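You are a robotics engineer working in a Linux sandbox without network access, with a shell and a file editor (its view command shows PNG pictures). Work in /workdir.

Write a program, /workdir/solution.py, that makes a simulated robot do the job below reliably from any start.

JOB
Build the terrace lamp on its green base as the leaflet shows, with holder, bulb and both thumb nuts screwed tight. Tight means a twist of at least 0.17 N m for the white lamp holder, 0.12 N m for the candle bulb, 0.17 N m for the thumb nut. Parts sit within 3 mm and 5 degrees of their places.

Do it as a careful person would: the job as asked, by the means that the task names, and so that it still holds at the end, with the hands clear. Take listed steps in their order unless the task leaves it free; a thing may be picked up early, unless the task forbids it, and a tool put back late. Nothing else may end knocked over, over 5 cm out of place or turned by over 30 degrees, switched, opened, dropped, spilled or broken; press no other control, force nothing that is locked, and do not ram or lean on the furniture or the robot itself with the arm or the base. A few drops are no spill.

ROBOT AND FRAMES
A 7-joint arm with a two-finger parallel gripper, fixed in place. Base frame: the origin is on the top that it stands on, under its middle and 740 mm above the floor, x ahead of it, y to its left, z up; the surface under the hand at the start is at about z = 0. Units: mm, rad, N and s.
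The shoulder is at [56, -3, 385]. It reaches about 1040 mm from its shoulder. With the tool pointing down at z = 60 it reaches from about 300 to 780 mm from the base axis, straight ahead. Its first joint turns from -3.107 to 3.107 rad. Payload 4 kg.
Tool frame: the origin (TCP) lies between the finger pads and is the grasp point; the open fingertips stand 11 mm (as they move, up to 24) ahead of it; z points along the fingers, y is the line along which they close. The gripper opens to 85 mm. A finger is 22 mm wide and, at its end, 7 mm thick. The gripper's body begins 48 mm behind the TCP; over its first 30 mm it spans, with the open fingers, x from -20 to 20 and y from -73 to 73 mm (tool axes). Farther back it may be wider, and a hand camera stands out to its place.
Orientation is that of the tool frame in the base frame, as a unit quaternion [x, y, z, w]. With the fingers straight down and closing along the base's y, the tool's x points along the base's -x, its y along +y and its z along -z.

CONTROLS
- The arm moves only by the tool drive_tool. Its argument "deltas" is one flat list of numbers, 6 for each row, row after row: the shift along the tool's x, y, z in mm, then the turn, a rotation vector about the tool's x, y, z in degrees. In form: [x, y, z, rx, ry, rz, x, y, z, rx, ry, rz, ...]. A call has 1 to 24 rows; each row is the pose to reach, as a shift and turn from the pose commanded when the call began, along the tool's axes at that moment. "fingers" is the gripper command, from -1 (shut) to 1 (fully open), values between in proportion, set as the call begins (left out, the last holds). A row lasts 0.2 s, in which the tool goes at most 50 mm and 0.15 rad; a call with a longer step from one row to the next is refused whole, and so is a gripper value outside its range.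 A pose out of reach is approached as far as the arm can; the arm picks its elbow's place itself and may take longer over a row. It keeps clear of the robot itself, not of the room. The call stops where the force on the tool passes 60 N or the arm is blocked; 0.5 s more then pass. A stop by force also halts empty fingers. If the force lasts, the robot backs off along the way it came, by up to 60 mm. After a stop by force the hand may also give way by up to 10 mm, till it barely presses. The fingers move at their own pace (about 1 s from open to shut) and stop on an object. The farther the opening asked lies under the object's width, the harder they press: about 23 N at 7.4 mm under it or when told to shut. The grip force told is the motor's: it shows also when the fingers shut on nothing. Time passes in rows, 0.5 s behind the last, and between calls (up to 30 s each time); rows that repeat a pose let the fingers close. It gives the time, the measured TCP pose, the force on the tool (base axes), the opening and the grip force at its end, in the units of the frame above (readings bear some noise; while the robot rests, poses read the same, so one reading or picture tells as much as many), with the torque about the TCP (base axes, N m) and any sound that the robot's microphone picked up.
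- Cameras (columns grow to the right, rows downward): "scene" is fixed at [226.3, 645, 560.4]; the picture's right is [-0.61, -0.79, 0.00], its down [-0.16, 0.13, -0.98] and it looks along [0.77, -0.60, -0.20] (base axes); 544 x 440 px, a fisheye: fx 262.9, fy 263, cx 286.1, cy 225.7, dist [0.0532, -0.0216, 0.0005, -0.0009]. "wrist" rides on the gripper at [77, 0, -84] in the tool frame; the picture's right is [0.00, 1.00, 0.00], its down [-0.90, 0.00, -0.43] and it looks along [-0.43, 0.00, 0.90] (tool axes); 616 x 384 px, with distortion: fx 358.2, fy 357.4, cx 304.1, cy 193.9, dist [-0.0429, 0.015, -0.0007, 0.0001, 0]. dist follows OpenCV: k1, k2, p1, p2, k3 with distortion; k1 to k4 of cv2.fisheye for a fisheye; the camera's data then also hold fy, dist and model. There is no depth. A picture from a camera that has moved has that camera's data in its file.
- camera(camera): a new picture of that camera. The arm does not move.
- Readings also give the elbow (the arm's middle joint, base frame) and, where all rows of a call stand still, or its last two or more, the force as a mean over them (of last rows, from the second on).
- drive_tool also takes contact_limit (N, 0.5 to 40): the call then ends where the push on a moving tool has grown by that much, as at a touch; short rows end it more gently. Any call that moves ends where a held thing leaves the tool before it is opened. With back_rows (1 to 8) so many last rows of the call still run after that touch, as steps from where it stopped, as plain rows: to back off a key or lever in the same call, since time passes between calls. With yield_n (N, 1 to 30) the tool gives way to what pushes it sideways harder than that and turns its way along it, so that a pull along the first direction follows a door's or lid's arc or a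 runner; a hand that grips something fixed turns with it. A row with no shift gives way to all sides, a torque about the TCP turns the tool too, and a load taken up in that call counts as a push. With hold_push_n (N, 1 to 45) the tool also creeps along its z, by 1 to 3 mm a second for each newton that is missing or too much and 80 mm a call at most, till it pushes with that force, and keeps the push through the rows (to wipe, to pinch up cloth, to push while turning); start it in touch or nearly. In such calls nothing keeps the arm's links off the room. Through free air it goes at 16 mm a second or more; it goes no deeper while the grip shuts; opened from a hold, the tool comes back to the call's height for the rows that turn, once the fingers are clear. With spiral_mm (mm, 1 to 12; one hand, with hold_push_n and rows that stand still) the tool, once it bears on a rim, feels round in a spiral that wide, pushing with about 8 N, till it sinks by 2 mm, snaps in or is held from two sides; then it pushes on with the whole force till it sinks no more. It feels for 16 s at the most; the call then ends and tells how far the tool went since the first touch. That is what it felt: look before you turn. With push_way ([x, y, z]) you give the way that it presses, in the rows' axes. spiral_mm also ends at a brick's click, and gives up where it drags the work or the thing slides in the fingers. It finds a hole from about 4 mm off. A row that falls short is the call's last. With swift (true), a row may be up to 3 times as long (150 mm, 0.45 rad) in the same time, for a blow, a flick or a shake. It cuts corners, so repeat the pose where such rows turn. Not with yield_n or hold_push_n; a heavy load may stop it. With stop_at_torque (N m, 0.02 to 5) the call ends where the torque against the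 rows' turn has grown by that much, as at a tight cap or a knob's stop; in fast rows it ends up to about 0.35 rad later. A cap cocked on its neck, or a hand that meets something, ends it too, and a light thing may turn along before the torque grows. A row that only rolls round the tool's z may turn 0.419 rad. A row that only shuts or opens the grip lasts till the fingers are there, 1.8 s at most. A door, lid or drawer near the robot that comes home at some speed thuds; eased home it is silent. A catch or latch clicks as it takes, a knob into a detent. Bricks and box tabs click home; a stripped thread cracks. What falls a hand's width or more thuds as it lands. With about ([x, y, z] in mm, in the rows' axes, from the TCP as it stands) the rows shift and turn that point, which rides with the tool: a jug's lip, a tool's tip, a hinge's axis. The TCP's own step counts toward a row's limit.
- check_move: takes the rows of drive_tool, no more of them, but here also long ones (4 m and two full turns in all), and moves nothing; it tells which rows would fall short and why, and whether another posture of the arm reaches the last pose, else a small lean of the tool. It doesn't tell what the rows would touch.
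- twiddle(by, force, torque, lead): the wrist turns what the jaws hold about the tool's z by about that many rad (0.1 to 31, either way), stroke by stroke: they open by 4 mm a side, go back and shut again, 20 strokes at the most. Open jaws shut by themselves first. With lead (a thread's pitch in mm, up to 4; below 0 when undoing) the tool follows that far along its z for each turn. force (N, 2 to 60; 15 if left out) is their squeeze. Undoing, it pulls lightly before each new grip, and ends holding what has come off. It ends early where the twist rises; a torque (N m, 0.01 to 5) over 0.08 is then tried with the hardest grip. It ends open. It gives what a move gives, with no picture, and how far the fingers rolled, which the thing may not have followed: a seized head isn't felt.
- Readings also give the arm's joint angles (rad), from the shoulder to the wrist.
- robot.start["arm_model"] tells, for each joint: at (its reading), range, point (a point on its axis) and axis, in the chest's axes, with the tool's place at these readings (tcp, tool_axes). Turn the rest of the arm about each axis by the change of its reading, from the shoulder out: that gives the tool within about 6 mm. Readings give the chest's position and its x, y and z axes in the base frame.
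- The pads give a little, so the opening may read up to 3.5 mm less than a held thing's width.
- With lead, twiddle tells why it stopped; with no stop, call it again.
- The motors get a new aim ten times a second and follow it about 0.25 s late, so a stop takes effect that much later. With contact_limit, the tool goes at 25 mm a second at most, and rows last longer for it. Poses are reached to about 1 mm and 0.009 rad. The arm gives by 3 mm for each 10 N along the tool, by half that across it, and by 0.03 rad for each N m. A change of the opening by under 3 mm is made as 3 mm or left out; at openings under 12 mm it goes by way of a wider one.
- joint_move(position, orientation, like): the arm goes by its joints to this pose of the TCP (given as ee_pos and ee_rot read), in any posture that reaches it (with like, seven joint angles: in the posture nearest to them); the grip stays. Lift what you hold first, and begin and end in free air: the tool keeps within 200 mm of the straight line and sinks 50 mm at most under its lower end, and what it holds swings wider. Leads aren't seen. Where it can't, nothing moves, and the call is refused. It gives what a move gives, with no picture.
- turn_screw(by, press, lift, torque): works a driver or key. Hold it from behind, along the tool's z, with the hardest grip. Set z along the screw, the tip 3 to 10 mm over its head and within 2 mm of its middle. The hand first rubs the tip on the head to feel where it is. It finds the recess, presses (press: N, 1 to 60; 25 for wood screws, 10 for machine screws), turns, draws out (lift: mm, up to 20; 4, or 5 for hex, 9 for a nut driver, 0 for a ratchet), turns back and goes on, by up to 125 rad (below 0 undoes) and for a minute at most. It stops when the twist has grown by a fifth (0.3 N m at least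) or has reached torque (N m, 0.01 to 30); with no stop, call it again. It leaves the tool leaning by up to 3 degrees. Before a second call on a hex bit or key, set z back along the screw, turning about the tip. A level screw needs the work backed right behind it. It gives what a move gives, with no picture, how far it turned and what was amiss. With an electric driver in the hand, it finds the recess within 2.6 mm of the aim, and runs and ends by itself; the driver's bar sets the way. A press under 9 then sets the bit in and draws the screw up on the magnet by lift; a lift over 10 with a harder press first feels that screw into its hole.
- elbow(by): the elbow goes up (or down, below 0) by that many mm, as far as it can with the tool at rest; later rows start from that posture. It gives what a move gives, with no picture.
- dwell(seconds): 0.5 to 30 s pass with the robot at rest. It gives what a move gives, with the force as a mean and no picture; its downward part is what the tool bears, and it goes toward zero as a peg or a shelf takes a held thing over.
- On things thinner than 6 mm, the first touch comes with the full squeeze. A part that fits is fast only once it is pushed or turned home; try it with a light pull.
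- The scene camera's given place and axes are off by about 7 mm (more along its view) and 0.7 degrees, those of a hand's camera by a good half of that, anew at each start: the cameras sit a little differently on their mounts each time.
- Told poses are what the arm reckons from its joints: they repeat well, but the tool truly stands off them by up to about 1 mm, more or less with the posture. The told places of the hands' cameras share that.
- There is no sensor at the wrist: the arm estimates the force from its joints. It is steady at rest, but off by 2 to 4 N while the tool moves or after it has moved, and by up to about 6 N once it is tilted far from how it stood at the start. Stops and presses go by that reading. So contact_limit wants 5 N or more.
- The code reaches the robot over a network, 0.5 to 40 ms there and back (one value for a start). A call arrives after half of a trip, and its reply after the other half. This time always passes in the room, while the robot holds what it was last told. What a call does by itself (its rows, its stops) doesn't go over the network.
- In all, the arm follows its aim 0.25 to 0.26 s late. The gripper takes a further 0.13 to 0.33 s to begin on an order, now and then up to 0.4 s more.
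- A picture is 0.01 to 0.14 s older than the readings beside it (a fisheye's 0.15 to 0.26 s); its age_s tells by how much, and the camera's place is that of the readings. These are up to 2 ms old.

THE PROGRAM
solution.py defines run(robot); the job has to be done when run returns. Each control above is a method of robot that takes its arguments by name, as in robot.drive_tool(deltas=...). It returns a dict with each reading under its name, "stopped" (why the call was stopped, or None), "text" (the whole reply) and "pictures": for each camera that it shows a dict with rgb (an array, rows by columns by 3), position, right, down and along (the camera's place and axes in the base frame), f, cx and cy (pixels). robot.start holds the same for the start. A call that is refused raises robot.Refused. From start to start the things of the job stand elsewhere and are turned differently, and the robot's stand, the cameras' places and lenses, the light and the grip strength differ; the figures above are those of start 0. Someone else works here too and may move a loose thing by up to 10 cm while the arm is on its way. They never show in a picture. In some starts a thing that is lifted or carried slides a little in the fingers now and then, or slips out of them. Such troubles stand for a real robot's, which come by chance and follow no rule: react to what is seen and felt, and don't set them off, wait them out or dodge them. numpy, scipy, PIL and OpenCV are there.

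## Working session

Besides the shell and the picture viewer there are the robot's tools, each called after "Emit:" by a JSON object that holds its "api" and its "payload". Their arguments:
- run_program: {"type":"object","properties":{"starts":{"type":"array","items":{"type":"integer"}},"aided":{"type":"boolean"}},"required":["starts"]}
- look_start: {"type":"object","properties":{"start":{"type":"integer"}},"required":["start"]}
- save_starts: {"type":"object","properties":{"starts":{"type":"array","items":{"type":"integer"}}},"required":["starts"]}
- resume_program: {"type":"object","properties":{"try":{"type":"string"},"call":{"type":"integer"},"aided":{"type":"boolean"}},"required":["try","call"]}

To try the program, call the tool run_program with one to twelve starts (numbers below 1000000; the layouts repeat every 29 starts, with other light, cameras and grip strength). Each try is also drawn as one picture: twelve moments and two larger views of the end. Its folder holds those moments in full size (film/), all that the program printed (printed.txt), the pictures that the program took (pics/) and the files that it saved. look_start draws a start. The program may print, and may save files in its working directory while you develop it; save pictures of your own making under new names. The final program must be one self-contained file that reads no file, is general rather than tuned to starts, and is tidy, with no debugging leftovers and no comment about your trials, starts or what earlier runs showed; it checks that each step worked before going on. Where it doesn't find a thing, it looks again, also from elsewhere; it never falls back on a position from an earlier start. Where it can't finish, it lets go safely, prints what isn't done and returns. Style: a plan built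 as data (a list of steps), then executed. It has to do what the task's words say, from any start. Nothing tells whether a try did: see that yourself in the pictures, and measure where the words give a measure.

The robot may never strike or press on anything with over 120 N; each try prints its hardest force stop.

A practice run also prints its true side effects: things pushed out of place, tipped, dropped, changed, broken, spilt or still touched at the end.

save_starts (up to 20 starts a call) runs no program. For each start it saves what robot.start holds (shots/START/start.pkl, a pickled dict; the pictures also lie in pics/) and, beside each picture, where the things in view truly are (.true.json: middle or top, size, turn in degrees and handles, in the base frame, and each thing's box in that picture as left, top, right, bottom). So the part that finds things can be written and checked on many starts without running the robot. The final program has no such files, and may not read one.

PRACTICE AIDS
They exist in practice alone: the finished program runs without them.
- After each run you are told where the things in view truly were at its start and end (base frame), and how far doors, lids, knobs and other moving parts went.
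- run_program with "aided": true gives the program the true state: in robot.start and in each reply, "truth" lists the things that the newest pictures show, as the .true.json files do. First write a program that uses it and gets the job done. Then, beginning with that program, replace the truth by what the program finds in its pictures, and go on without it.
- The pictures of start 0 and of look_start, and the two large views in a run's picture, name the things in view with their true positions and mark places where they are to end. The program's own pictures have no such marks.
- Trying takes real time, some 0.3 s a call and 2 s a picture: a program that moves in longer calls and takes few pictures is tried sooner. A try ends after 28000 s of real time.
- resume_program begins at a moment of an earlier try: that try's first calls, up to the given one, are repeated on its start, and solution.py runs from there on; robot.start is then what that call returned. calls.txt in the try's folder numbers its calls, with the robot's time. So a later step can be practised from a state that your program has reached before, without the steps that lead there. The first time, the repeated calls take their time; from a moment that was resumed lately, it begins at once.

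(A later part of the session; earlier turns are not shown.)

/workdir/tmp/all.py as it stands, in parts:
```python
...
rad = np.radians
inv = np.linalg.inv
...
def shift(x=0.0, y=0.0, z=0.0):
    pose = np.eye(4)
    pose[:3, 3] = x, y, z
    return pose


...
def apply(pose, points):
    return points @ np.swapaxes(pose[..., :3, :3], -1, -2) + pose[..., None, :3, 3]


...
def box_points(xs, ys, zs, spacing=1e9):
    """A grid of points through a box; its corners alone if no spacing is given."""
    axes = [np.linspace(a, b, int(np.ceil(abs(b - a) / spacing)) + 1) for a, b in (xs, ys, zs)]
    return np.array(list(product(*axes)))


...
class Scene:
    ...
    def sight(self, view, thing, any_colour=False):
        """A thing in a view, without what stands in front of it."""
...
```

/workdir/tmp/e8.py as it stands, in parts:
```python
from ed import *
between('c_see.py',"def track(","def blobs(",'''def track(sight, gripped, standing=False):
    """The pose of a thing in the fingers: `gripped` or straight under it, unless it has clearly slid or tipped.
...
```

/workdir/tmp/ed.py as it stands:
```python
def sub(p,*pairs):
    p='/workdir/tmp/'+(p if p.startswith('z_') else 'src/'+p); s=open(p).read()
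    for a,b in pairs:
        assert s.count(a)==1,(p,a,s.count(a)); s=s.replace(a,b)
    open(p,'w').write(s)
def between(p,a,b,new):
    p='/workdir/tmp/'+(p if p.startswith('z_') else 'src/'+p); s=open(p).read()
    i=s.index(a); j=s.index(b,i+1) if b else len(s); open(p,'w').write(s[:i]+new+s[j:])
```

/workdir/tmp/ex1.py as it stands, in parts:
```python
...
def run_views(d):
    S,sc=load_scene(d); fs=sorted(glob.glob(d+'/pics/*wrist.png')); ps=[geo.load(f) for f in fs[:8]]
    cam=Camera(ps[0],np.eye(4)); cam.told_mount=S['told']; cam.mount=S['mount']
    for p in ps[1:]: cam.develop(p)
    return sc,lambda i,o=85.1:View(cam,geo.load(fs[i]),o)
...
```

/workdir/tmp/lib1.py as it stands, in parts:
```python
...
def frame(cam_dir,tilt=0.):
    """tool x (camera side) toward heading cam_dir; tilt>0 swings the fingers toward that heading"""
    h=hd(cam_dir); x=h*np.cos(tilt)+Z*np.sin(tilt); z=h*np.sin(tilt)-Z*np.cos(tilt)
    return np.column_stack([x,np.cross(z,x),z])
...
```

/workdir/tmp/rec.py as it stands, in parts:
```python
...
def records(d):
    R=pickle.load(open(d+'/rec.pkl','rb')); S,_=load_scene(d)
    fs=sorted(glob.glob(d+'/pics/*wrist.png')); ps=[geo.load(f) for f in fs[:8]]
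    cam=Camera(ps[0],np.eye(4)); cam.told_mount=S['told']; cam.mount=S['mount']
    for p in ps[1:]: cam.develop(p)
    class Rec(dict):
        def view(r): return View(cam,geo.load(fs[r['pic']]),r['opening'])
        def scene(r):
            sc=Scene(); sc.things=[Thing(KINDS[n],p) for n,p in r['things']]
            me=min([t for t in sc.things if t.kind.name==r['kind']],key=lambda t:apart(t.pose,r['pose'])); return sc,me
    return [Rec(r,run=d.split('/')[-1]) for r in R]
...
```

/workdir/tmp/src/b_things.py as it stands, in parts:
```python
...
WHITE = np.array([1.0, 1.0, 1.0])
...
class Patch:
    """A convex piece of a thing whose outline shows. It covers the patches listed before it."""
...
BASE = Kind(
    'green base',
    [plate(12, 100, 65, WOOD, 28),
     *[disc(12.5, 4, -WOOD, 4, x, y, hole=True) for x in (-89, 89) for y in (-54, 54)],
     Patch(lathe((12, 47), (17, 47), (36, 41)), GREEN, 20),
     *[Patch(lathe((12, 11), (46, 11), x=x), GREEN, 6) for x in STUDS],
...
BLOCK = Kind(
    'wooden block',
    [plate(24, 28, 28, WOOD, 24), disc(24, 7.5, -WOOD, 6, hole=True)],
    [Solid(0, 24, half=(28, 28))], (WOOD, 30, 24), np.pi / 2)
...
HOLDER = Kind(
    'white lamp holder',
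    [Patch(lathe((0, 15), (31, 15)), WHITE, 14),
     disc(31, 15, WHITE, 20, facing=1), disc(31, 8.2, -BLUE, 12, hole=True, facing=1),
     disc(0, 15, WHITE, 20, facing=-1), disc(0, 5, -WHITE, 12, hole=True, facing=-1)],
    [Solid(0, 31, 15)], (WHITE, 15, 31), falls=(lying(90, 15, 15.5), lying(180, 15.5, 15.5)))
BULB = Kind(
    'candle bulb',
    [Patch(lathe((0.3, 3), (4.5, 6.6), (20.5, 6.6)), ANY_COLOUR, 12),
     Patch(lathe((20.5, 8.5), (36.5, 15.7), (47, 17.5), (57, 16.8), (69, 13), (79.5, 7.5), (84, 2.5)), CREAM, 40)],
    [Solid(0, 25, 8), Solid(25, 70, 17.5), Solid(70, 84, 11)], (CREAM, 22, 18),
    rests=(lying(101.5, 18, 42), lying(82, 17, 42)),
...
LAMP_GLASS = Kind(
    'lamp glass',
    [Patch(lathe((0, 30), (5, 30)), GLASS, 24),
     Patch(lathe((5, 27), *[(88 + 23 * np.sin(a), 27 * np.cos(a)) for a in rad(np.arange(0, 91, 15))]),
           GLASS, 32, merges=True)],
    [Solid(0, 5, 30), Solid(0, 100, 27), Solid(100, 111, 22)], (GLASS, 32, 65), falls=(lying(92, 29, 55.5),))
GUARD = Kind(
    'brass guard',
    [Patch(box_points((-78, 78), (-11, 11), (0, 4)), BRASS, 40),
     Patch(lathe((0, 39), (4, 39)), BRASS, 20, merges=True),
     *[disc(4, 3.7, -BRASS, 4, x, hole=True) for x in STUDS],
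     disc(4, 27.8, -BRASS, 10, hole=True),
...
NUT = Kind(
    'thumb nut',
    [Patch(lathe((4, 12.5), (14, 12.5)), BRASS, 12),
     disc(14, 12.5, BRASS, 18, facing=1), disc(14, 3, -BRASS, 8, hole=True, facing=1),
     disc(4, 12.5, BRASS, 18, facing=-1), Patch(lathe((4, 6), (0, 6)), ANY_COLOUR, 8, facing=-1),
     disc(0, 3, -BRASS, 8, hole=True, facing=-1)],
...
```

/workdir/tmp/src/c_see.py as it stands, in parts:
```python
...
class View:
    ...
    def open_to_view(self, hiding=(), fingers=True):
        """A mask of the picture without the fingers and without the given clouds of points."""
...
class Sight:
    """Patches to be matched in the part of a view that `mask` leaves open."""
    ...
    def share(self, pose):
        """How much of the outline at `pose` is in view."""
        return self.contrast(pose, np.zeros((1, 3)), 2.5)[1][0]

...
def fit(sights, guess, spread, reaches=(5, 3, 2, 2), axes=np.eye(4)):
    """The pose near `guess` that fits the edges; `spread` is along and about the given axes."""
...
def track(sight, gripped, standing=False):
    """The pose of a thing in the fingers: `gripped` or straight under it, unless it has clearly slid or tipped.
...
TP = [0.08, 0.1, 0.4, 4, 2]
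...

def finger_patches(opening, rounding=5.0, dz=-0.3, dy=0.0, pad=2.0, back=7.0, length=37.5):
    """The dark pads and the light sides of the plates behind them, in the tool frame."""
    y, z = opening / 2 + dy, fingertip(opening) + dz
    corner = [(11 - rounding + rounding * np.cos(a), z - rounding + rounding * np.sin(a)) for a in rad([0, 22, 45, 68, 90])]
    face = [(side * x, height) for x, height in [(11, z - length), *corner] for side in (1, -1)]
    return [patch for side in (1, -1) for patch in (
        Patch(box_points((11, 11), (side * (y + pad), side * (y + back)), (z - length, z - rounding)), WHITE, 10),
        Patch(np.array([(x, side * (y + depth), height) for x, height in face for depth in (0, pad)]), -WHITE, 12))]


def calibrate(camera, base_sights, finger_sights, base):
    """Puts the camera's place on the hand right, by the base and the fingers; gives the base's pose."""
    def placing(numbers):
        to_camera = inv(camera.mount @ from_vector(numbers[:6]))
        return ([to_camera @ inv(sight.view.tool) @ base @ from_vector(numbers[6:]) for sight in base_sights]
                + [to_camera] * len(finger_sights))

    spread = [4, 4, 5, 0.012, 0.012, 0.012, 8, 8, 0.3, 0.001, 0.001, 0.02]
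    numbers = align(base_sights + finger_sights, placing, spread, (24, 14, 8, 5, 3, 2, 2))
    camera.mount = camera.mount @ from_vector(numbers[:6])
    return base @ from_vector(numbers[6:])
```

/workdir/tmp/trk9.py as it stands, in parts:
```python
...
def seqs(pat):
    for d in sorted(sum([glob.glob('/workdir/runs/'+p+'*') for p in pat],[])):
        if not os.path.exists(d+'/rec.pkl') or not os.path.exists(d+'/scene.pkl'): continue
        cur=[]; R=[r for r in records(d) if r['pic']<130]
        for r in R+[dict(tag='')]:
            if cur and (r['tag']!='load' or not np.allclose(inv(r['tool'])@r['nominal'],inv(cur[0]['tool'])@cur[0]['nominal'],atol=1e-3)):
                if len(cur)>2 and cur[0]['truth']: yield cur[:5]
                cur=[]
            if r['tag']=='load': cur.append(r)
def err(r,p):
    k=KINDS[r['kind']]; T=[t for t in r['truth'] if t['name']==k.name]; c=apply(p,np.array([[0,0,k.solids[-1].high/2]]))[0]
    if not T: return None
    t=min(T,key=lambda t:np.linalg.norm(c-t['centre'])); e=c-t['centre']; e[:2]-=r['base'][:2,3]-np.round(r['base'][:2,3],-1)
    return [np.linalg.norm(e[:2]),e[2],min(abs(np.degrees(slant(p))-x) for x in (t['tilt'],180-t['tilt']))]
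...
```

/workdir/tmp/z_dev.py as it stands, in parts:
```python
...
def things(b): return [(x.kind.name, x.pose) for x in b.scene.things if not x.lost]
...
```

```bash
cd /workdir/tmp; python - <<'F'
s=open('trk9.py').read()
s=s.replace("cur=[]; R=[r for r in records(d) if r['pic']<130]","""cur=[]; R=[r for r in records(d) if r['pic']<130]
        C=[t['centre'][:2] for r in R if r['tag']=='inspect' for t in r['truth'] if t['name'] in (HOLDER.name,BULB.name,LAMP_GLASS.name) and np.linalg.norm(t['centre'][:2]-r['base'][:2,3])<5]
        if not C: continue
        for r in R: r['tb']=np.mean(C,0)""").replace("np.round(r['base'][:2,3],-1)","r['tb']").replace("e[2]>30","e[2]>30 or r['run']=='048_start225' and r['kind']==BULB.name")
open('trk9.py','w').write(s)
F
export OMP_NUM_THREADS=1; (timeout 570 python trk9.py "[[0.06,0.1,0.6,3,1],[0.06,0.1,0.3,3,3]]" 050 048_start20 048_start22 > p1.out) & timeout 570 python trk9.py "[[0.08,0.1,0.4,4,2]]" 050 048_start20 048_start22; wait; cat p1.out
```

```text
[0.08, 0.1, 0.4, 4, 2]
   holder 56 rms new [1.25, 0.82, 0.51] old [0.91, 1.2, 0.49]
   bulb 40 rms new [1.93, 1.02, 0.68] old [1.73, 0.69, 0.73]
   gasket 27 rms new [0.62, 1.16, 1.15] old [0.64, 0.97, 1.19]
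   glass 36 rms new [0.87, 1.15, 0.55] old [0.86, 0.57, 0.59]
   guard 43 rms new [0.57, 0.7, 0.3] old [0.56, 2.3, 0.3]
   nut 64 rms new [1.41, 0.67, 0.5] old [1.29, 0.66, 0.5]
   20 ['48/206 guard63 [ 0.4 -2.4  0.3]', '48/208 holder18 [0.4 2.3 0.1]', '48/209 bulb28 [ 5.2 -0.7  1.3]', '48/209 bulb29 [ 5.1 -0.5  0.7]', '48/209 bulb30 [ 5.7 -0.1  1. ]', '48/209 bulb31 [ 5.2 -4.1  2.5]', '50/209 holder16 [ 2.3 -0.4  0.8]', '50/209 nut74 [ 3.2 -1.3  0.5]', '50/209 nut76 [ 3.3 -1.1  0.3]', '50/209 nut77 [ 3.5 -0.5  0.5]', '50/209 nut88 [ 2.3 -0.4  1.5]', '50/209 nut89 [2.6 0.4 0.6]', '50/209 nut90 [2.5 0.3 0.8]', '50/221 glass79 [ 2.3 -3.6  0.7]', '50/221 glass80 [ 2.2 -3.6  0.2]', '50/221 glass81 [ 1.9 -3.2  0.2]', '50/231 gasket49 [0.1 0.7 2.7]', '50/231 nut74 [ 2.3 -0.5  0.7]', '50/231 nut75 [ 3.4 -0.6  0.8]', '50/231 nut76 [ 3.3 -1.   0.6]']
[0.06, 0.1, 0.6, 3, 1]
   holder 56 rms new [1.22, 0.77, 0.5] old [0.91, 1.2, 0.49]
   bulb 40 rms new [1.92, 0.82, 0.72] old [1.73, 0.69, 0.73]
   gasket 27 rms new [0.65, 1.08, 1.22] old [0.64, 0.97, 1.19]
   glass 36 rms new [0.82, 0.97, 0.56] old [0.86, 0.57, 0.59]
   guard 43 rms new [0.57, 1.02, 0.28] old [0.56, 2.3, 0.3]
   nut 64 rms new [1.36, 0.6, 0.51] old [1.29, 0.66, 0.5]
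   22 ['48/209 bulb28 [ 5.2 -0.7  1.3]', '48/209 bulb29 [ 5.1 -0.5  0.7]', '48/209 bulb30 [ 5.7 -0.1  1. ]', '48/209 bulb31 [ 5.2 -0.5  2.8]', '48/209 guard58 [0.4 2.3 0.2]', '48/209 guard59 [0.2 2.5 0.2]', '48/209 guard60 [0.6 2.6 0.3]', '48/209 guard61 [0.6 3.2 0.5]', '48/229 bulb38 [1.1 2.3 0.5]', '50/209 holder16 [ 2.3 -0.4  0.8]', '50/209 nut74 [ 2.9 -1.1  0.6]', '50/209 nut76 [ 3.2 -1.   0.3]', '50/209 nut77 [ 3.3 -0.3  0.5]', '50/209 nut88 [ 2.2 -0.3  1.5]', '50/209 nut89 [2.6 0.5 0.6]', '50/209 nut90 [2.5 0.3 0.8]', '50/221 glass79 [ 2.2 -3.   0.8]', '50/221 glass80 [ 2.  -3.   0.4]', '50/221 glass81 [ 1.7 -2.6  0.4]', '50/231 nut74 [ 2.2 -0.5  0.8]', '50/231 nut75 [ 3.1 -0.5  0.9]', '50/231 nut76 [ 3.1 -0.9  0.6]']
[0.06, 0.1, 0.3, 3, 3]
   holder 56 rms new [1.25, 0.84, 0.51] old [0.91, 1.2, 0.49]
   bulb 40 rms new [1.94, 1.02, 0.69] old [1.73, 0.69, 0.73]
   gasket 27 rms new [0.64, 1.34, 1.1] old [0.64, 0.97, 1.19]
   glass 36 rms new [0.88, 1.09, 0.57] old [0.86, 0.57, 0.59]
   guard 43 rms new [0.58, 0.64, 0.3] old [0.56, 2.3, 0.3]
   nut 64 rms new [1.42, 0.68, 0.5] old [1.29, 0.66, 0.5]
   20 ['48/208 holder18 [0.5 2.3 0.1]', '48/208 gasket41 [0.8 2.3 1.2]', '48/209 bulb28 [ 5.2 -0.7  1.3]', '48/209 bulb29 [ 5.1 -0.5  0.7]', '48/209 bulb30 [ 5.7 -0.1  1. ]', '48/209 bulb31 [ 5.2 -4.1  2.6]', '50/209 holder16 [ 2.3 -0.4  0.8]', '50/209 nut74 [ 3.2 -1.3  0.5]', '50/209 nut76 [ 3.4 -1.2  0.3]', '50/209 nut77 [ 3.5 -0.5  0.4]', '50/209 nut88 [ 2.3 -0.4  1.5]', '50/209 nut89 [2.6 0.4 0.6]', '50/209 nut90 [2.5 0.3 0.8]', '50/221 glass79 [ 2.3 -3.2  0.9]', '50/221 glass80 [ 2.2 -3.3  0.4]', '50/221 glass81 [ 1.9 -2.8  0.4]', '50/231 gasket49 [0.  0.6 2.8]', '50/231 nut74 [ 2.3 -0.5  0.7]', '50/231 nut75 [ 3.4 -0.7  0.8]', '50/231 nut76 [ 3.4 -1.1  0.7]']
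```

```bash
cd /workdir/tmp; sed -n '/set the first thumb/,/screw the first/p' ../runs/050_start209/log.txt | cut -c1-150; sed -n '/set the first thumb/,/screw the first/p' ../runs/050_start231/log.txt | cut -c1-150; python rec.py 050_start2 "tag=='load' and ((run[-3:]=='209' and pic in (73,76,77,79)) or (run[-3:]=='231' and pic in (73,75,76,77)))" 4 "(75,75)"
```

```text
== set the first thumb nut on its stud c293 t634.6 cpu79
  reach thumb nut [446.4  54.4  29.2] lean -20 q [0.2 1.  0.  1.7 0.  0.8 0.1] c293
   reached err [-1.2  0.   0. ] tilt 0
   load p73 c305 w24.9 [-0.  -0.8 -0. ] [ 0.1 -0.  -0.1] at [-186.7  -45.1   -0.3] 0.7 err [-1.9 -0.6  0.1] tilt 0
   load p74 c312 w23.2 [ 0.1 -1.  -0. ] [ 1.  -0.   0.6] at [-65.8  -0.2 148.8] 0.3 err [ 0.8  2.6 -0.8] tilt 1
   load p75 c315 w23.2 [-0.1 -0.   0. ] [0.8 0.  0.6] at [-66.5   0.2  84.9] 0.7 err [ 1.3  2.3 -0.7] tilt 1
   load p76 c318 w23.2 [-0.1  0.1  0.1] [0.8 0.1 0.6] at [-65.8  -0.1  64.7] 0.5 err [ 1.6  2.5 -0.9] tilt 0
   [320] drive_tool stop: stopped in row 12: the force on the tool changed by as much as was ask   [0.4, 0.5, 0.2] 
   load p77 c322 w23.2 [-0.2  0.1  0.1] [0.7 0.1 0.6] at [-66.6   0.1  58.4] 0.2 err [ 1.   3.  -0.2] tilt 1
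   load p78 c325 w23.2 [-0.1  0.2  0.1] [0.8 0.1 0.6] at [-66.3  -0.1  63.8] 0.1 err [ 1.6  3.3 -0.8] tilt 1
   load p79 c329 w23.2 [ 0.  -0.5 -0.1] [ 0.5 -0.1  0.3] at [-64.    0.5  55.8] 0.8 err [0.4 1.2 0.2] tilt 0
   inspect p80 [-0.1  0.2  0.3  0.2 -0.1] 0.61 1.0 [([498.0, 173.0, 63.0], 0)]
== screw the first thumb nut tight c334 t690.5 cpu83
== set the first thumb nut on its stud c287 t638.5 cpu88
  reach thumb nut [442.3  93.3  29.2] lean -20 q [0.2 1.  0.  1.7 0.  0.8 0. ] c287
   reached err [-1.   0.1  0. ] tilt 0
   load p73 c299 w24.7 [ 0.  -0.7  0. ] [-0.1  0.  -0.2] at [ -18.3 -136.2   -0.3] 0.7 err [-1.4 -0.5  0.1] tilt 0
   load p74 c306 w24.3 [ 0.  -0.3 -0. ] [-0.  -0.  -0.2] at [-65.5   0.8 149.2] 0.4 err [ 1.3 -1.2 -0.4] tilt 1
   load p75 c309 w23.2 [ 0.1 -0.6 -0. ] [0.6 0.  0.3] at [-66.9  -0.5  84.4] 0.0 err [ 2.  -1.4 -0.2] tilt 1
   load p76 c312 w23.2 [ 0.2 -0.7 -0. ] [ 0.6 -0.   0.4] at [-66.    0.2  64. ] 0.5 err [ 1.6 -1.7 -0.6] tilt 0
   [314] drive_tool stop: stopped in row 12: the force on the tool changed by as much as was ask   [0.8, 0.3, 1.2] 
   load p77 c316 w23.2 [ 0.2 -0.6  0. ] [0.2 0.  0. ] at [-64.7  -0.8  55.8] 0.3 err [ 1.2 -0.9  0.3] tilt 0
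   inspect p78 [-0.1 -0.1  0.3 -0.1 -0.2] 0.7 1.0 [([394.0, 230.0, 63.0], 0)]
== screw the first thumb nut tight c321 t681.1 cpu92
```

View /workdir/tmp/a.png

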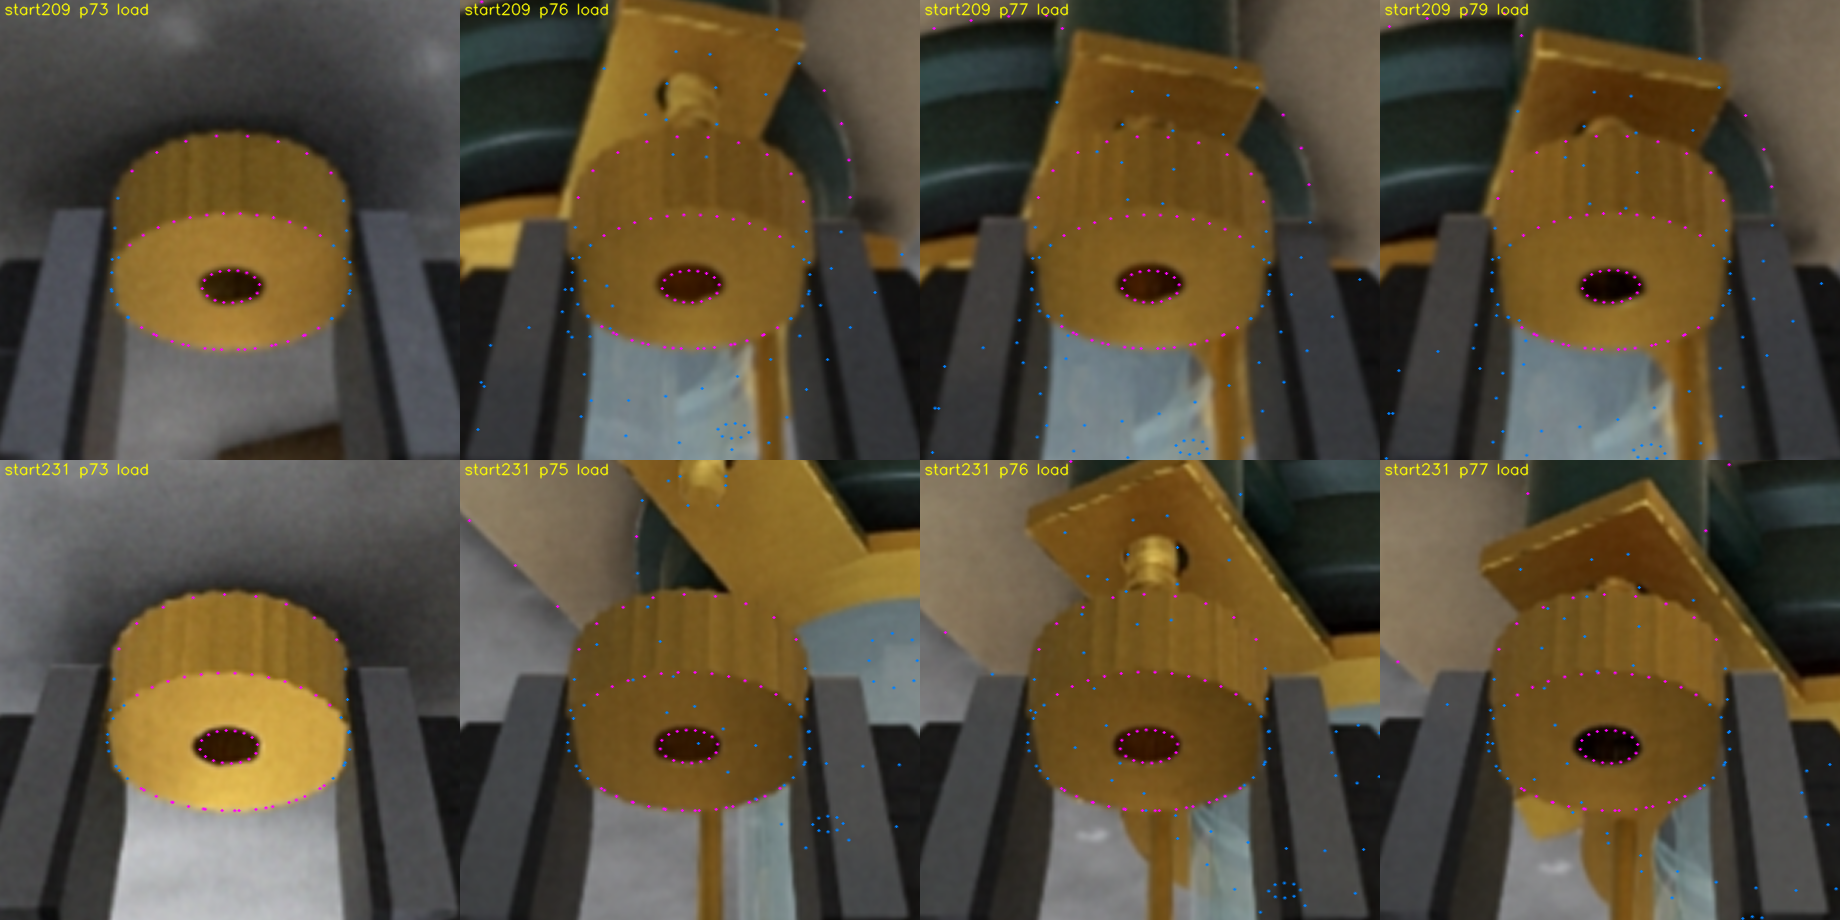

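```bash
cd /workdir/tmp; cat > trk10.py <<'F'
import sys; tp=eval(sys.argv[1]); sys.argv[1]='[]'
exec(open('trk9.py').read()); TP[:]=tp
def e3(r,p):
    k=KINDS[r['kind']]; T=[t for t in r['truth'] if t['name']==k.name]; c=apply(p,np.array([[0,0,k.solids[-1].high/2]]))[0]
    t=min(T,key=lambda t:np.linalg.norm(c-t['centre'])); e=c-t['centre']; b=np.r_[r['base'][:2,3]-r['tb'],0]
    y=r['tool'][:3,1]; x=np.cross([0,0,1],y); R=np.array([x,y,[0,0,1]]); return R@e,R@b
E={}
for S in D:
    r0,s0=S[0]; g=inv(s0.view.tool)@track(s0,r0['nominal'],True)
    r,s=[x for x in S[1:] if x[0]['pose'][2,3]>dict(nut=60,holder=50).get(x[0]['kind'].split()[-1],0)][-1]
    if r['kind'] not in (NUT.name,HOLDER.name): continue
    n,b=e3(r,track(s,s.view.tool@g)); o=e3(r,r['pose'])[0]; m=e3(r,r['nominal'])[0]
    print(r['run'][1:3]+r['run'][9:],r['kind'].split()[-1][:3],'lean',round(np.degrees(np.arcsin(r['tool'][2,0]))),'new',n,'old',o,'nom',m,'base',b[:2])
F
export OMP_NUM_THREADS=1; timeout 570 python trk10.py "[0.08,0.1,0.4,4,2]" 050 048_start20 048_start22 | sort -k2,2 -k4,4n
```

```text
48206 hol lean 0 new [-1.4 -0.4  0.2] old [-0.8 -0.4  0.7] nom [-0.5 -0.3 -0. ] base [0.3 0. ]
48208 hol lean 0 new [-1.4 -0.5 -0.2] old [-1.1 -0.5 -0.1] nom [-1.  -0.5 -0.3] base [-0.2 -0.1]
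48209 hol lean 0 new [-1.5 -0.1 -0.1] old [-0.9 -0.2  0.3] nom [-0.8 -0.2 -0.1] base [ 0.3 -0.1]
48221 hol lean 0 new [-0.6 -0.3  0.9] old [ 1.2 -0.3  2.6] nom [-0.7 -0.2  3.8] base [ 0.1 -0.7]
48225 hol lean 0 new [ 0.2 -0.2  0.8] old [ 0.2 -0.2  0.6] nom [ 0.5 -0.2 -0.1] base [0.4 0.3]
48228 hol lean 0 new [ 0.3 -0.9  0.3] old [ 0.6 -1.   0.6] nom [ 1. -1. -0.] base [ 0.7 -1. ]
48229 hol lean 0 new [-0.2 -0.  -0.1] old [0.3 0.  0.2] nom [ 0.6 -0.  -0.4] base [1.  0.3]
50209 hol lean 0 new [ 0.2 -0.1  2.1] old [-1.8 -0.1  0.4] nom [-1.5 -0.3  0. ] base [ 0.2 -0.4]
50210 hol lean 0 new [-1.   0.6  0.5] old [-0.9  0.6  0.5] nom [-1.   0.6  0.4] base [-0.5  0. ]
50220 hol lean 0 new [-1.1 -0.4 -0.4] old [-0.2 -0.3  0.3] nom [-0.1 -0.3 -0.7] base [0.7 0.1]
50221 hol lean 0 new [-0.3 -0.4  1.3] old [-0.2 -0.4  1.3] nom [-0.3 -0.4  1.2] base [ 0.3 -0.6]
50221 hol lean 0 new [-1.3 -0.7  0.2] old [ 0.5 -0.7  1.9] nom [-1.1 -0.6  3. ] base [ 0.3 -0.5]
50225 hol lean 0 new [-0.4  0.   0.6] old [-0.5  0.2  0.2] nom [-0.1  0.1 -0.5] base [0.3 0.2]
50231 hol lean 0 new [-0.8  0.3  0.2] old [-0.   0.3  0.9] nom [0.  0.3 0.2] base [ 0.4 -0.1]
48208 nut lean -20 new [-1.5  0.5  0. ] old [-1.9  0.4 -0.2] nom [-2.   0.4 -0.1] base [0.1 0.3]
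48228 nut lean -20 new [-0.5 -0.8  0.1] old [-0.3 -0.8  0.2] nom [-0.2 -0.8 -0.1] base [ 0.3 -1. ]
50209 nut lean -20 new [-2.2 -0.7  0.3] old [-1.9 -0.7  0.5] nom [-1.9 -0.7  0.3] base [ 0.3 -0.2]
50209 nut lean -20 new [-3.3 -0.2 -1.1] old [-3.  -0.2 -0.9] nom [-3.5 -0.2 -0. ] base [0.  0.1]
50231 nut lean -20 new [-0.8 -0.7  0.3] old [-0.4 -0.7  0.5] nom [-0.2 -0.7 -0.2] base [ 0.2 -0.5]
50231 nut lean -20 new [-3.  -0.6 -1. ] old [-2.3 -0.7 -0.6] nom [-2.8 -0.7 -0. ] base [ 0.3 -0. ]
48206 nut lean -19 new [-1.3 -0.3  0.2] old [-1.4 -0.3  0.2] nom [-1.6 -0.3  0.1] base [-0.2  0. ]
50225 nut lean -19 new [-1.  -0.3  0.5] old [-1.  -0.3  0.4] nom [-0.8 -0.4 -0.2] base [0.5 0.2]
50221 nut lean -15 new [ 0.1 -0.6  0.7] old [-0.2 -0.6  0.4] nom [-1.6 -0.6  0.6] base [ 0.2 -0.5]
48229 nut lean 20 new [-1.   0.1  0.7] old [-1.4  0.1 -0.2] nom [-0.6  0.1 -0.8] base [-1.   0.8]
48206 nut lean 25 new [ 0.3  0.  -0.1] old [ 0.4 -0.   0.2] nom [ 1.1 -0.1 -0.2] base [0.1 0.8]
48208 nut lean 25 new [-1.4 -1.1 -0.1] old [-1.3 -1.1  0.1] nom [-0.7 -1.  -0.2] base [-1.  -1.3]
48228 nut lean 25 new [ 0.8 -1.2 -0.3] old [ 0.9 -1.2 -0. ] nom [ 1.5 -1.1 -0.3] base [ 0.7 -0.9]
48229 nut lean 25 new [0.7 0.8 0.9] old [1.  0.8 1.3] nom [2.  0.9 0.9] base [0.8 0.1]
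50221 nut lean 25 new [-1.1 -0.7  0.4] old [-0.8 -0.7  0.9] nom [-0.5 -0.7  0.6] base [-0.1 -0.7]
50225 nut lean 25 new [-0.5 -0.1 -0.5] old [-0.1 -0.   0.3] nom [ 0.4  0.  -0.2] base [ 0.3 -0. ]
```

```bash
cd /workdir/tmp; cat > cal2.py <<'F'
from rec import *
from ex1 import run_views
np.set_printoptions(precision=2)
out=[]
for d in sorted(glob.glob('/workdir/runs/050*')+glob.glob('/workdir/runs/048_start2[02]*')):
    sc,V=run_views(d); views=[V(i) for i in range(1,9)]; cam=views[0].camera; m0=cam.mount; base=sc.things[1].pose
    bases=[Sight(v,BASE.patches,v.open_to_view()) for v in views]; bases=[s for s in bases if s.share(base)>.4]
    row=[]
    for dz in (None,0.7):
        cam.mount=m0; F=[] if dz is None else [Sight(v,finger_patches(85.1,dz=dz),v.open_to_view(fingers=False)) for v in views]
        b=calibrate(cam,bases,F,base); row+=[*(cam.mount-m0)[:3,3],b[2,3]]
    cam.mount=m0
    # free height of the things on the table, from all survey views
    views=[V(i) for i in range(1,12)]; hs=[]
    for t in sc.things:
        if t.kind in (HOLDER,NUT,BLOCK,GUARD): hs.append(fit([sc.sight(v,t) for v in views],t.pose,[3,3,3,1e-4,1e-4,1e-4])[2,3])
    out.append(row+[base[2,3]]+hs[:5]); print(d[-3:],np.array(out[-1]))
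print(np.mean(out,0))
F
timeout 500 python cal2.py
```

```text
206 [-0.66 -0.19  0.23  0.22 -0.03 -0.01  0.92 -0.05  0.22  0.73  0.6   0.55  0.84  1.  ]
208 [0.16 1.19 0.69 0.33 0.1  0.02 1.01 0.21 0.31 1.29 1.64 1.28 1.36 1.5 ]
209 [-0.56  0.34  0.36  0.43  0.08 -0.07  0.96  0.21  0.42  0.75  1.19  1.47  1.3   1.49]
220 [-0.36  0.24  0.24  0.25 -0.01  0.01  1.07 -0.14  0.25  0.93  0.88  0.96  1.17  0.86]
221 [-0.7   0.56  0.43  0.35  0.1  -0.01  0.94  0.13  0.34  0.99  1.41  1.3   1.05  1.17]
225 [-0.88  0.44  0.45  0.33  0.02 -0.03  1.07  0.1   0.32  2.22  1.33  1.09  1.74  1.08]
228 [-1.11  0.42  0.05  0.04  0.07  0.    0.97 -0.4   0.04 -0.18  1.01  0.87  0.17  0.46]
229 [ 0.12  0.14  0.51  0.5   0.06 -0.02  0.96  0.31  0.48  1.06  0.66  1.22  1.54  1.69]
209 [-0.63  0.21  0.31  0.4   0.08 -0.06  0.94  0.14  0.39  0.59  1.27  1.39  1.26  1.31]
210 [-0.39 -0.11  0.23  0.2   0.18  0.01  0.77  0.01  0.2   0.93  0.43  0.78  0.2   1.59]
220 [-0.26  0.15  0.2   0.25 -0.01  0.01  1.07 -0.17  0.24  1.18  0.71  1.16  1.21  0.85]
221 [-0.52  0.64  0.47  0.34  0.09 -0.03  0.96  0.15  0.32  0.98  1.41  1.5   1.34  1.24]
225 [-0.78  0.38  0.32  0.27  0.02 -0.03  1.07 -0.05  0.26  2.25  1.26  1.17  0.92  1.74]
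231 [-0.33  0.37  0.39  0.44  0.07 -0.    1.01  0.14  0.43  1.17  1.58  1.42  1.04  1.38]
[-0.49  0.34  0.35  0.31  0.06 -0.02  0.98  0.04  0.3   1.06  1.1   1.15  1.08  1.24]
```

```bash
cd /workdir/tmp; cat > e9.py <<'F'
from ed import *
between('c_see.py',"def finger_patches(","def calibrate(",'''def finger_patches(opening):
    """The dark pads of the open fingers and the light sides of the plates behind them, in the tool frame."""
    y, tip, root = opening / 2, 11.2, -26.3
    corner = [(6 + 5 * np.cos(a), tip - 5 + 5 * np.sin(a)) for a in rad([0, 22, 45, 68, 90])]
    face = [(side * x, z) for x, z in [(11, root), *corner] for side in (1, -1)]
    return [patch for side in (1, -1) for patch in (
        Patch(box_points((11, 11), (side * (y + 2), side * (y + 7)), (root, tip - 5)), WHITE, 10),
        Patch(np.array([(x, side * (y + depth), z) for x, z in face for depth in (0, 2)]), -WHITE, 12))]


''')
s=open('rec.py').read()
s=s.replace("cam.mount=S['mount']","cam.mount=shift(z=1.05*(int(d.split('/')[-1][:3])<=50))@S['mount']"); open('rec.py','w').write(s)
F
python e9.py; export OMP_NUM_THREADS=1; (timeout 570 python trk9.py "[[0.06,0.1,0.6,3,1],[0.07,0.1,0.5,4,1.5]]" 050 048_start20 048_start22 > p1.out) & timeout 570 python trk10.py "[0.08,0.1,0.4,4,2]" 050 048_start20 048_start22 | sort -k2,2 -k4,4n | sed 's/old.*nom/nom/'; wait; cat p1.out
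```

```text
48206 hol lean 0 new [-0.3 -0.3  0.1] nom [-0.5 -0.3 -0. ] base [0.3 0. ]
48208 hol lean 0 new [-0.3 -0.5 -0.2] nom [-1.  -0.5 -0.3] base [-0.2 -0.1]
48209 hol lean 0 new [-0.3 -0.1 -0.1] nom [-0.8 -0.2 -0.1] base [ 0.3 -0.1]
48221 hol lean 0 new [ 0.6 -0.3  0.9] nom [-0.7 -0.2  3.8] base [ 0.1 -0.7]
48225 hol lean 0 new [ 0.6 -0.2  0.1] nom [ 0.5 -0.2 -0.1] base [0.4 0.3]
48228 hol lean 0 new [ 1.2 -1.   0.1] nom [ 1. -1. -0.] base [ 0.7 -1. ]
48229 hol lean 0 new [ 0.8 -0.  -0.2] nom [ 0.6 -0.  -0.4] base [1.  0.3]
50209 hol lean 0 new [-1.1 -0.1  0. ] nom [-1.5 -0.3  0. ] base [ 0.2 -0.4]
50210 hol lean 0 new [-0.1  0.5  0.3] nom [-1.   0.6  0.4] base [-0.5  0. ]
50220 hol lean 0 new [ 0.  -0.4 -0.5] nom [-0.1 -0.3 -0.7] base [0.7 0.1]
50221 hol lean 0 new [ 0.8 -0.5  1.2] nom [-0.3 -0.4  1.2] base [ 0.3 -0.6]
50221 hol lean 0 new [-0.2 -0.7  0.2] nom [-1.1 -0.6  3. ] base [ 0.3 -0.5]
50225 hol lean 0 new [-0.4  0.1 -0.4] nom [-0.1  0.1 -0.5] base [0.3 0.2]
50231 hol lean 0 new [0.4 0.3 0.3] nom [0.  0.3 0.2] base [ 0.4 -0.1]
48208 nut lean -20 new [-0.6  0.4 -0.2] nom [-2.   0.4 -0.1] base [0.1 0.3]
48228 nut lean -20 new [ 0.2 -0.8 -0.2] nom [-0.2 -0.8 -0.1] base [ 0.3 -1. ]
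50209 nut lean -20 new [-1.1 -0.6  0.2] nom [-1.9 -0.7  0.3] base [ 0.3 -0.2]
50209 nut lean -20 new [-2.3 -0.2 -1.4] nom [-3.5 -0.2 -0. ] base [0.  0.1]
50231 nut lean -20 new [-0.2 -0.7 -0.1] nom [-0.2 -0.7 -0.2] base [ 0.2 -0.5]
50231 nut lean -20 new [-2.  -0.6 -1.2] nom [-2.8 -0.7 -0. ] base [ 0.3 -0. ]
48206 nut lean -19 new [-0.3 -0.3  0.1] nom [-1.6 -0.3  0.1] base [-0.2  0. ]
50225 nut lean -19 new [-0.5 -0.2 -0.1] nom [-0.8 -0.4 -0.2] base [0.5 0.2]
50221 nut lean -15 new [ 0.8 -0.7  0.4] nom [-1.6 -0.6  0.6] base [ 0.2 -0.5]
48229 nut lean 20 new [-0.8  0.1 -0.5] nom [-0.6  0.1 -0.8] base [-1.   0.8]
48206 nut lean 25 new [ 1.2 -0.  -0.1] nom [ 1.1 -0.1 -0.2] base [0.1 0.8]
48208 nut lean 25 new [-0.7 -1.1 -0.2] nom [-0.7 -1.  -0.2] base [-1.  -1.3]
48228 nut lean 25 new [ 1.5 -1.2 -0.4] nom [ 1.5 -1.1 -0.3] base [ 0.7 -0.9]
48229 nut lean 25 new [1.6 0.8 1. ] nom [2.  0.9 0.9] base [0.8 0.1]
50221 nut lean 25 new [-0.2 -0.7  0.5] nom [-0.5 -0.7  0.6] base [-0.1 -0.7]
50225 nut lean 25 new [ 0.4 -0.1 -0.4] nom [ 0.4  0.  -0.2] base [ 0.3 -0. ]
[0.06, 0.1, 0.6, 3, 1]
   holder 56 rms new [0.62, 0.67, 0.43] old [0.91, 1.2, 0.49]
   bulb 40 rms new [1.99, 0.98, 0.72] old [1.73, 0.69, 0.73]
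   gasket 27 rms new [0.84, 0.67, 1.1] old [0.64, 0.97, 1.19]
   glass 36 rms new [1.06, 1.5, 0.55] old [0.86, 0.57, 0.59]
   guard 43 rms new [0.67, 1.04, 0.37] old [0.56, 2.3, 0.3]
   nut 64 rms new [0.97, 0.57, 0.48] old [1.29, 0.66, 0.5]
   21 ['48/209 bulb28 [ 5.3 -1.1  0.9]', '48/209 bulb29 [ 4.7 -1.   0.9]', '48/209 bulb30 [ 5.9 -0.4  1.5]', '48/209 bulb31 [ 5.6 -0.9  3.2]', '48/209 guard58 [0.1 2.4 0.2]', '48/209 guard59 [0.2 2.6 0.1]', '48/209 guard60 [0.3 2.4 0.1]', '48/209 guard61 [0.4 3.3 0.4]', '48/229 bulb35 [0.4 2.3 0.1]', '48/229 bulb36 [0.2 2.5 0.6]', '48/229 bulb37 [0.7 2.3 0.3]', '48/229 bulb38 [0.9 2.9 0.1]', '50/209 nut77 [ 2.3 -0.6  0.2]', '50/221 glass79 [ 2.  -3.2  0.9]', '50/221 glass80 [ 1.8 -3.2  0.5]', '50/221 glass81 [ 1.6 -2.7  0.6]', '50/221 glass82 [ 1.6 -2.8  1.5]', '50/231 glass56 [ 2.4 -3.   0.3]', '50/231 glass57 [ 2.5 -3.3  0.8]', '50/231 glass58 [ 2.  -3.4  0.4]', '50/231 glass59 [ 2.3 -2.6  0.7]']
[0.07, 0.1, 0.5, 4, 1.5]
   holder 56 rms new [0.65, 0.72, 0.45] old [0.91, 1.2, 0.49]
   bulb 40 rms new [2.0, 0.99, 0.72] old [1.73, 0.69, 0.73]
   gasket 27 rms new [0.81, 0.62, 1.11] old [0.64, 0.97, 1.19]
   glass 36 rms new [1.14, 1.81, 0.54] old [0.86, 0.57, 0.59]
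   guard 43 rms new [0.64, 0.93, 0.36] old [0.56, 2.3, 0.3]
   nut 64 rms new [1.01, 0.59, 0.48] old [1.29, 0.66, 0.5]
   21 ['48/206 guard63 [ 0.5 -2.3  0.2]', '48/209 bulb28 [ 5.3 -1.1  0.9]', '48/209 bulb29 [ 4.7 -1.   0.9]', '48/209 bulb30 [ 5.9 -0.4  1.5]', '48/209 bulb31 [ 5.6 -0.9  3.2]', '48/229 bulb35 [0.4 2.3 0.1]', '48/229 bulb36 [0.2 2.5 0.6]', '48/229 bulb37 [0.7 2.4 0.2]', '48/229 bulb38 [0.9 2.9 0.1]', '50/209 nut76 [ 2.3 -1.4  0.3]', '50/209 nut77 [ 2.4 -0.7  0.1]', '50/221 glass79 [ 2.1 -3.8  0.7]', '50/221 glass80 [ 1.9 -3.7  0.4]', '50/221 glass81 [ 1.7 -3.2  0.3]', '50/221 glass82 [ 1.8 -3.5  1.3]', '50/231 glass56 [ 2.6 -3.8  0.9]', '50/231 glass57 [ 2.7 -4.1  0.7]', '50/231 glass58 [ 2.1 -4.2  0.6]', '50/231 glass59 [ 2.5 -3.4  0.8]', '50/231 nut75 [ 2.3 -0.7  0.9]', '50/231 nut76 [ 2.3 -1.1  0.5]']
```

```bash
cd /workdir/tmp; python rec.py 050_start2 "tag=='load' and kind=='lamp glass' and ((run[-3:]=='221' and pic in (78,79,81)) or (run[-3:]=='231' and pic in (55,56,58)))" 3 "(210,190)"
```

```text
(no output)
```

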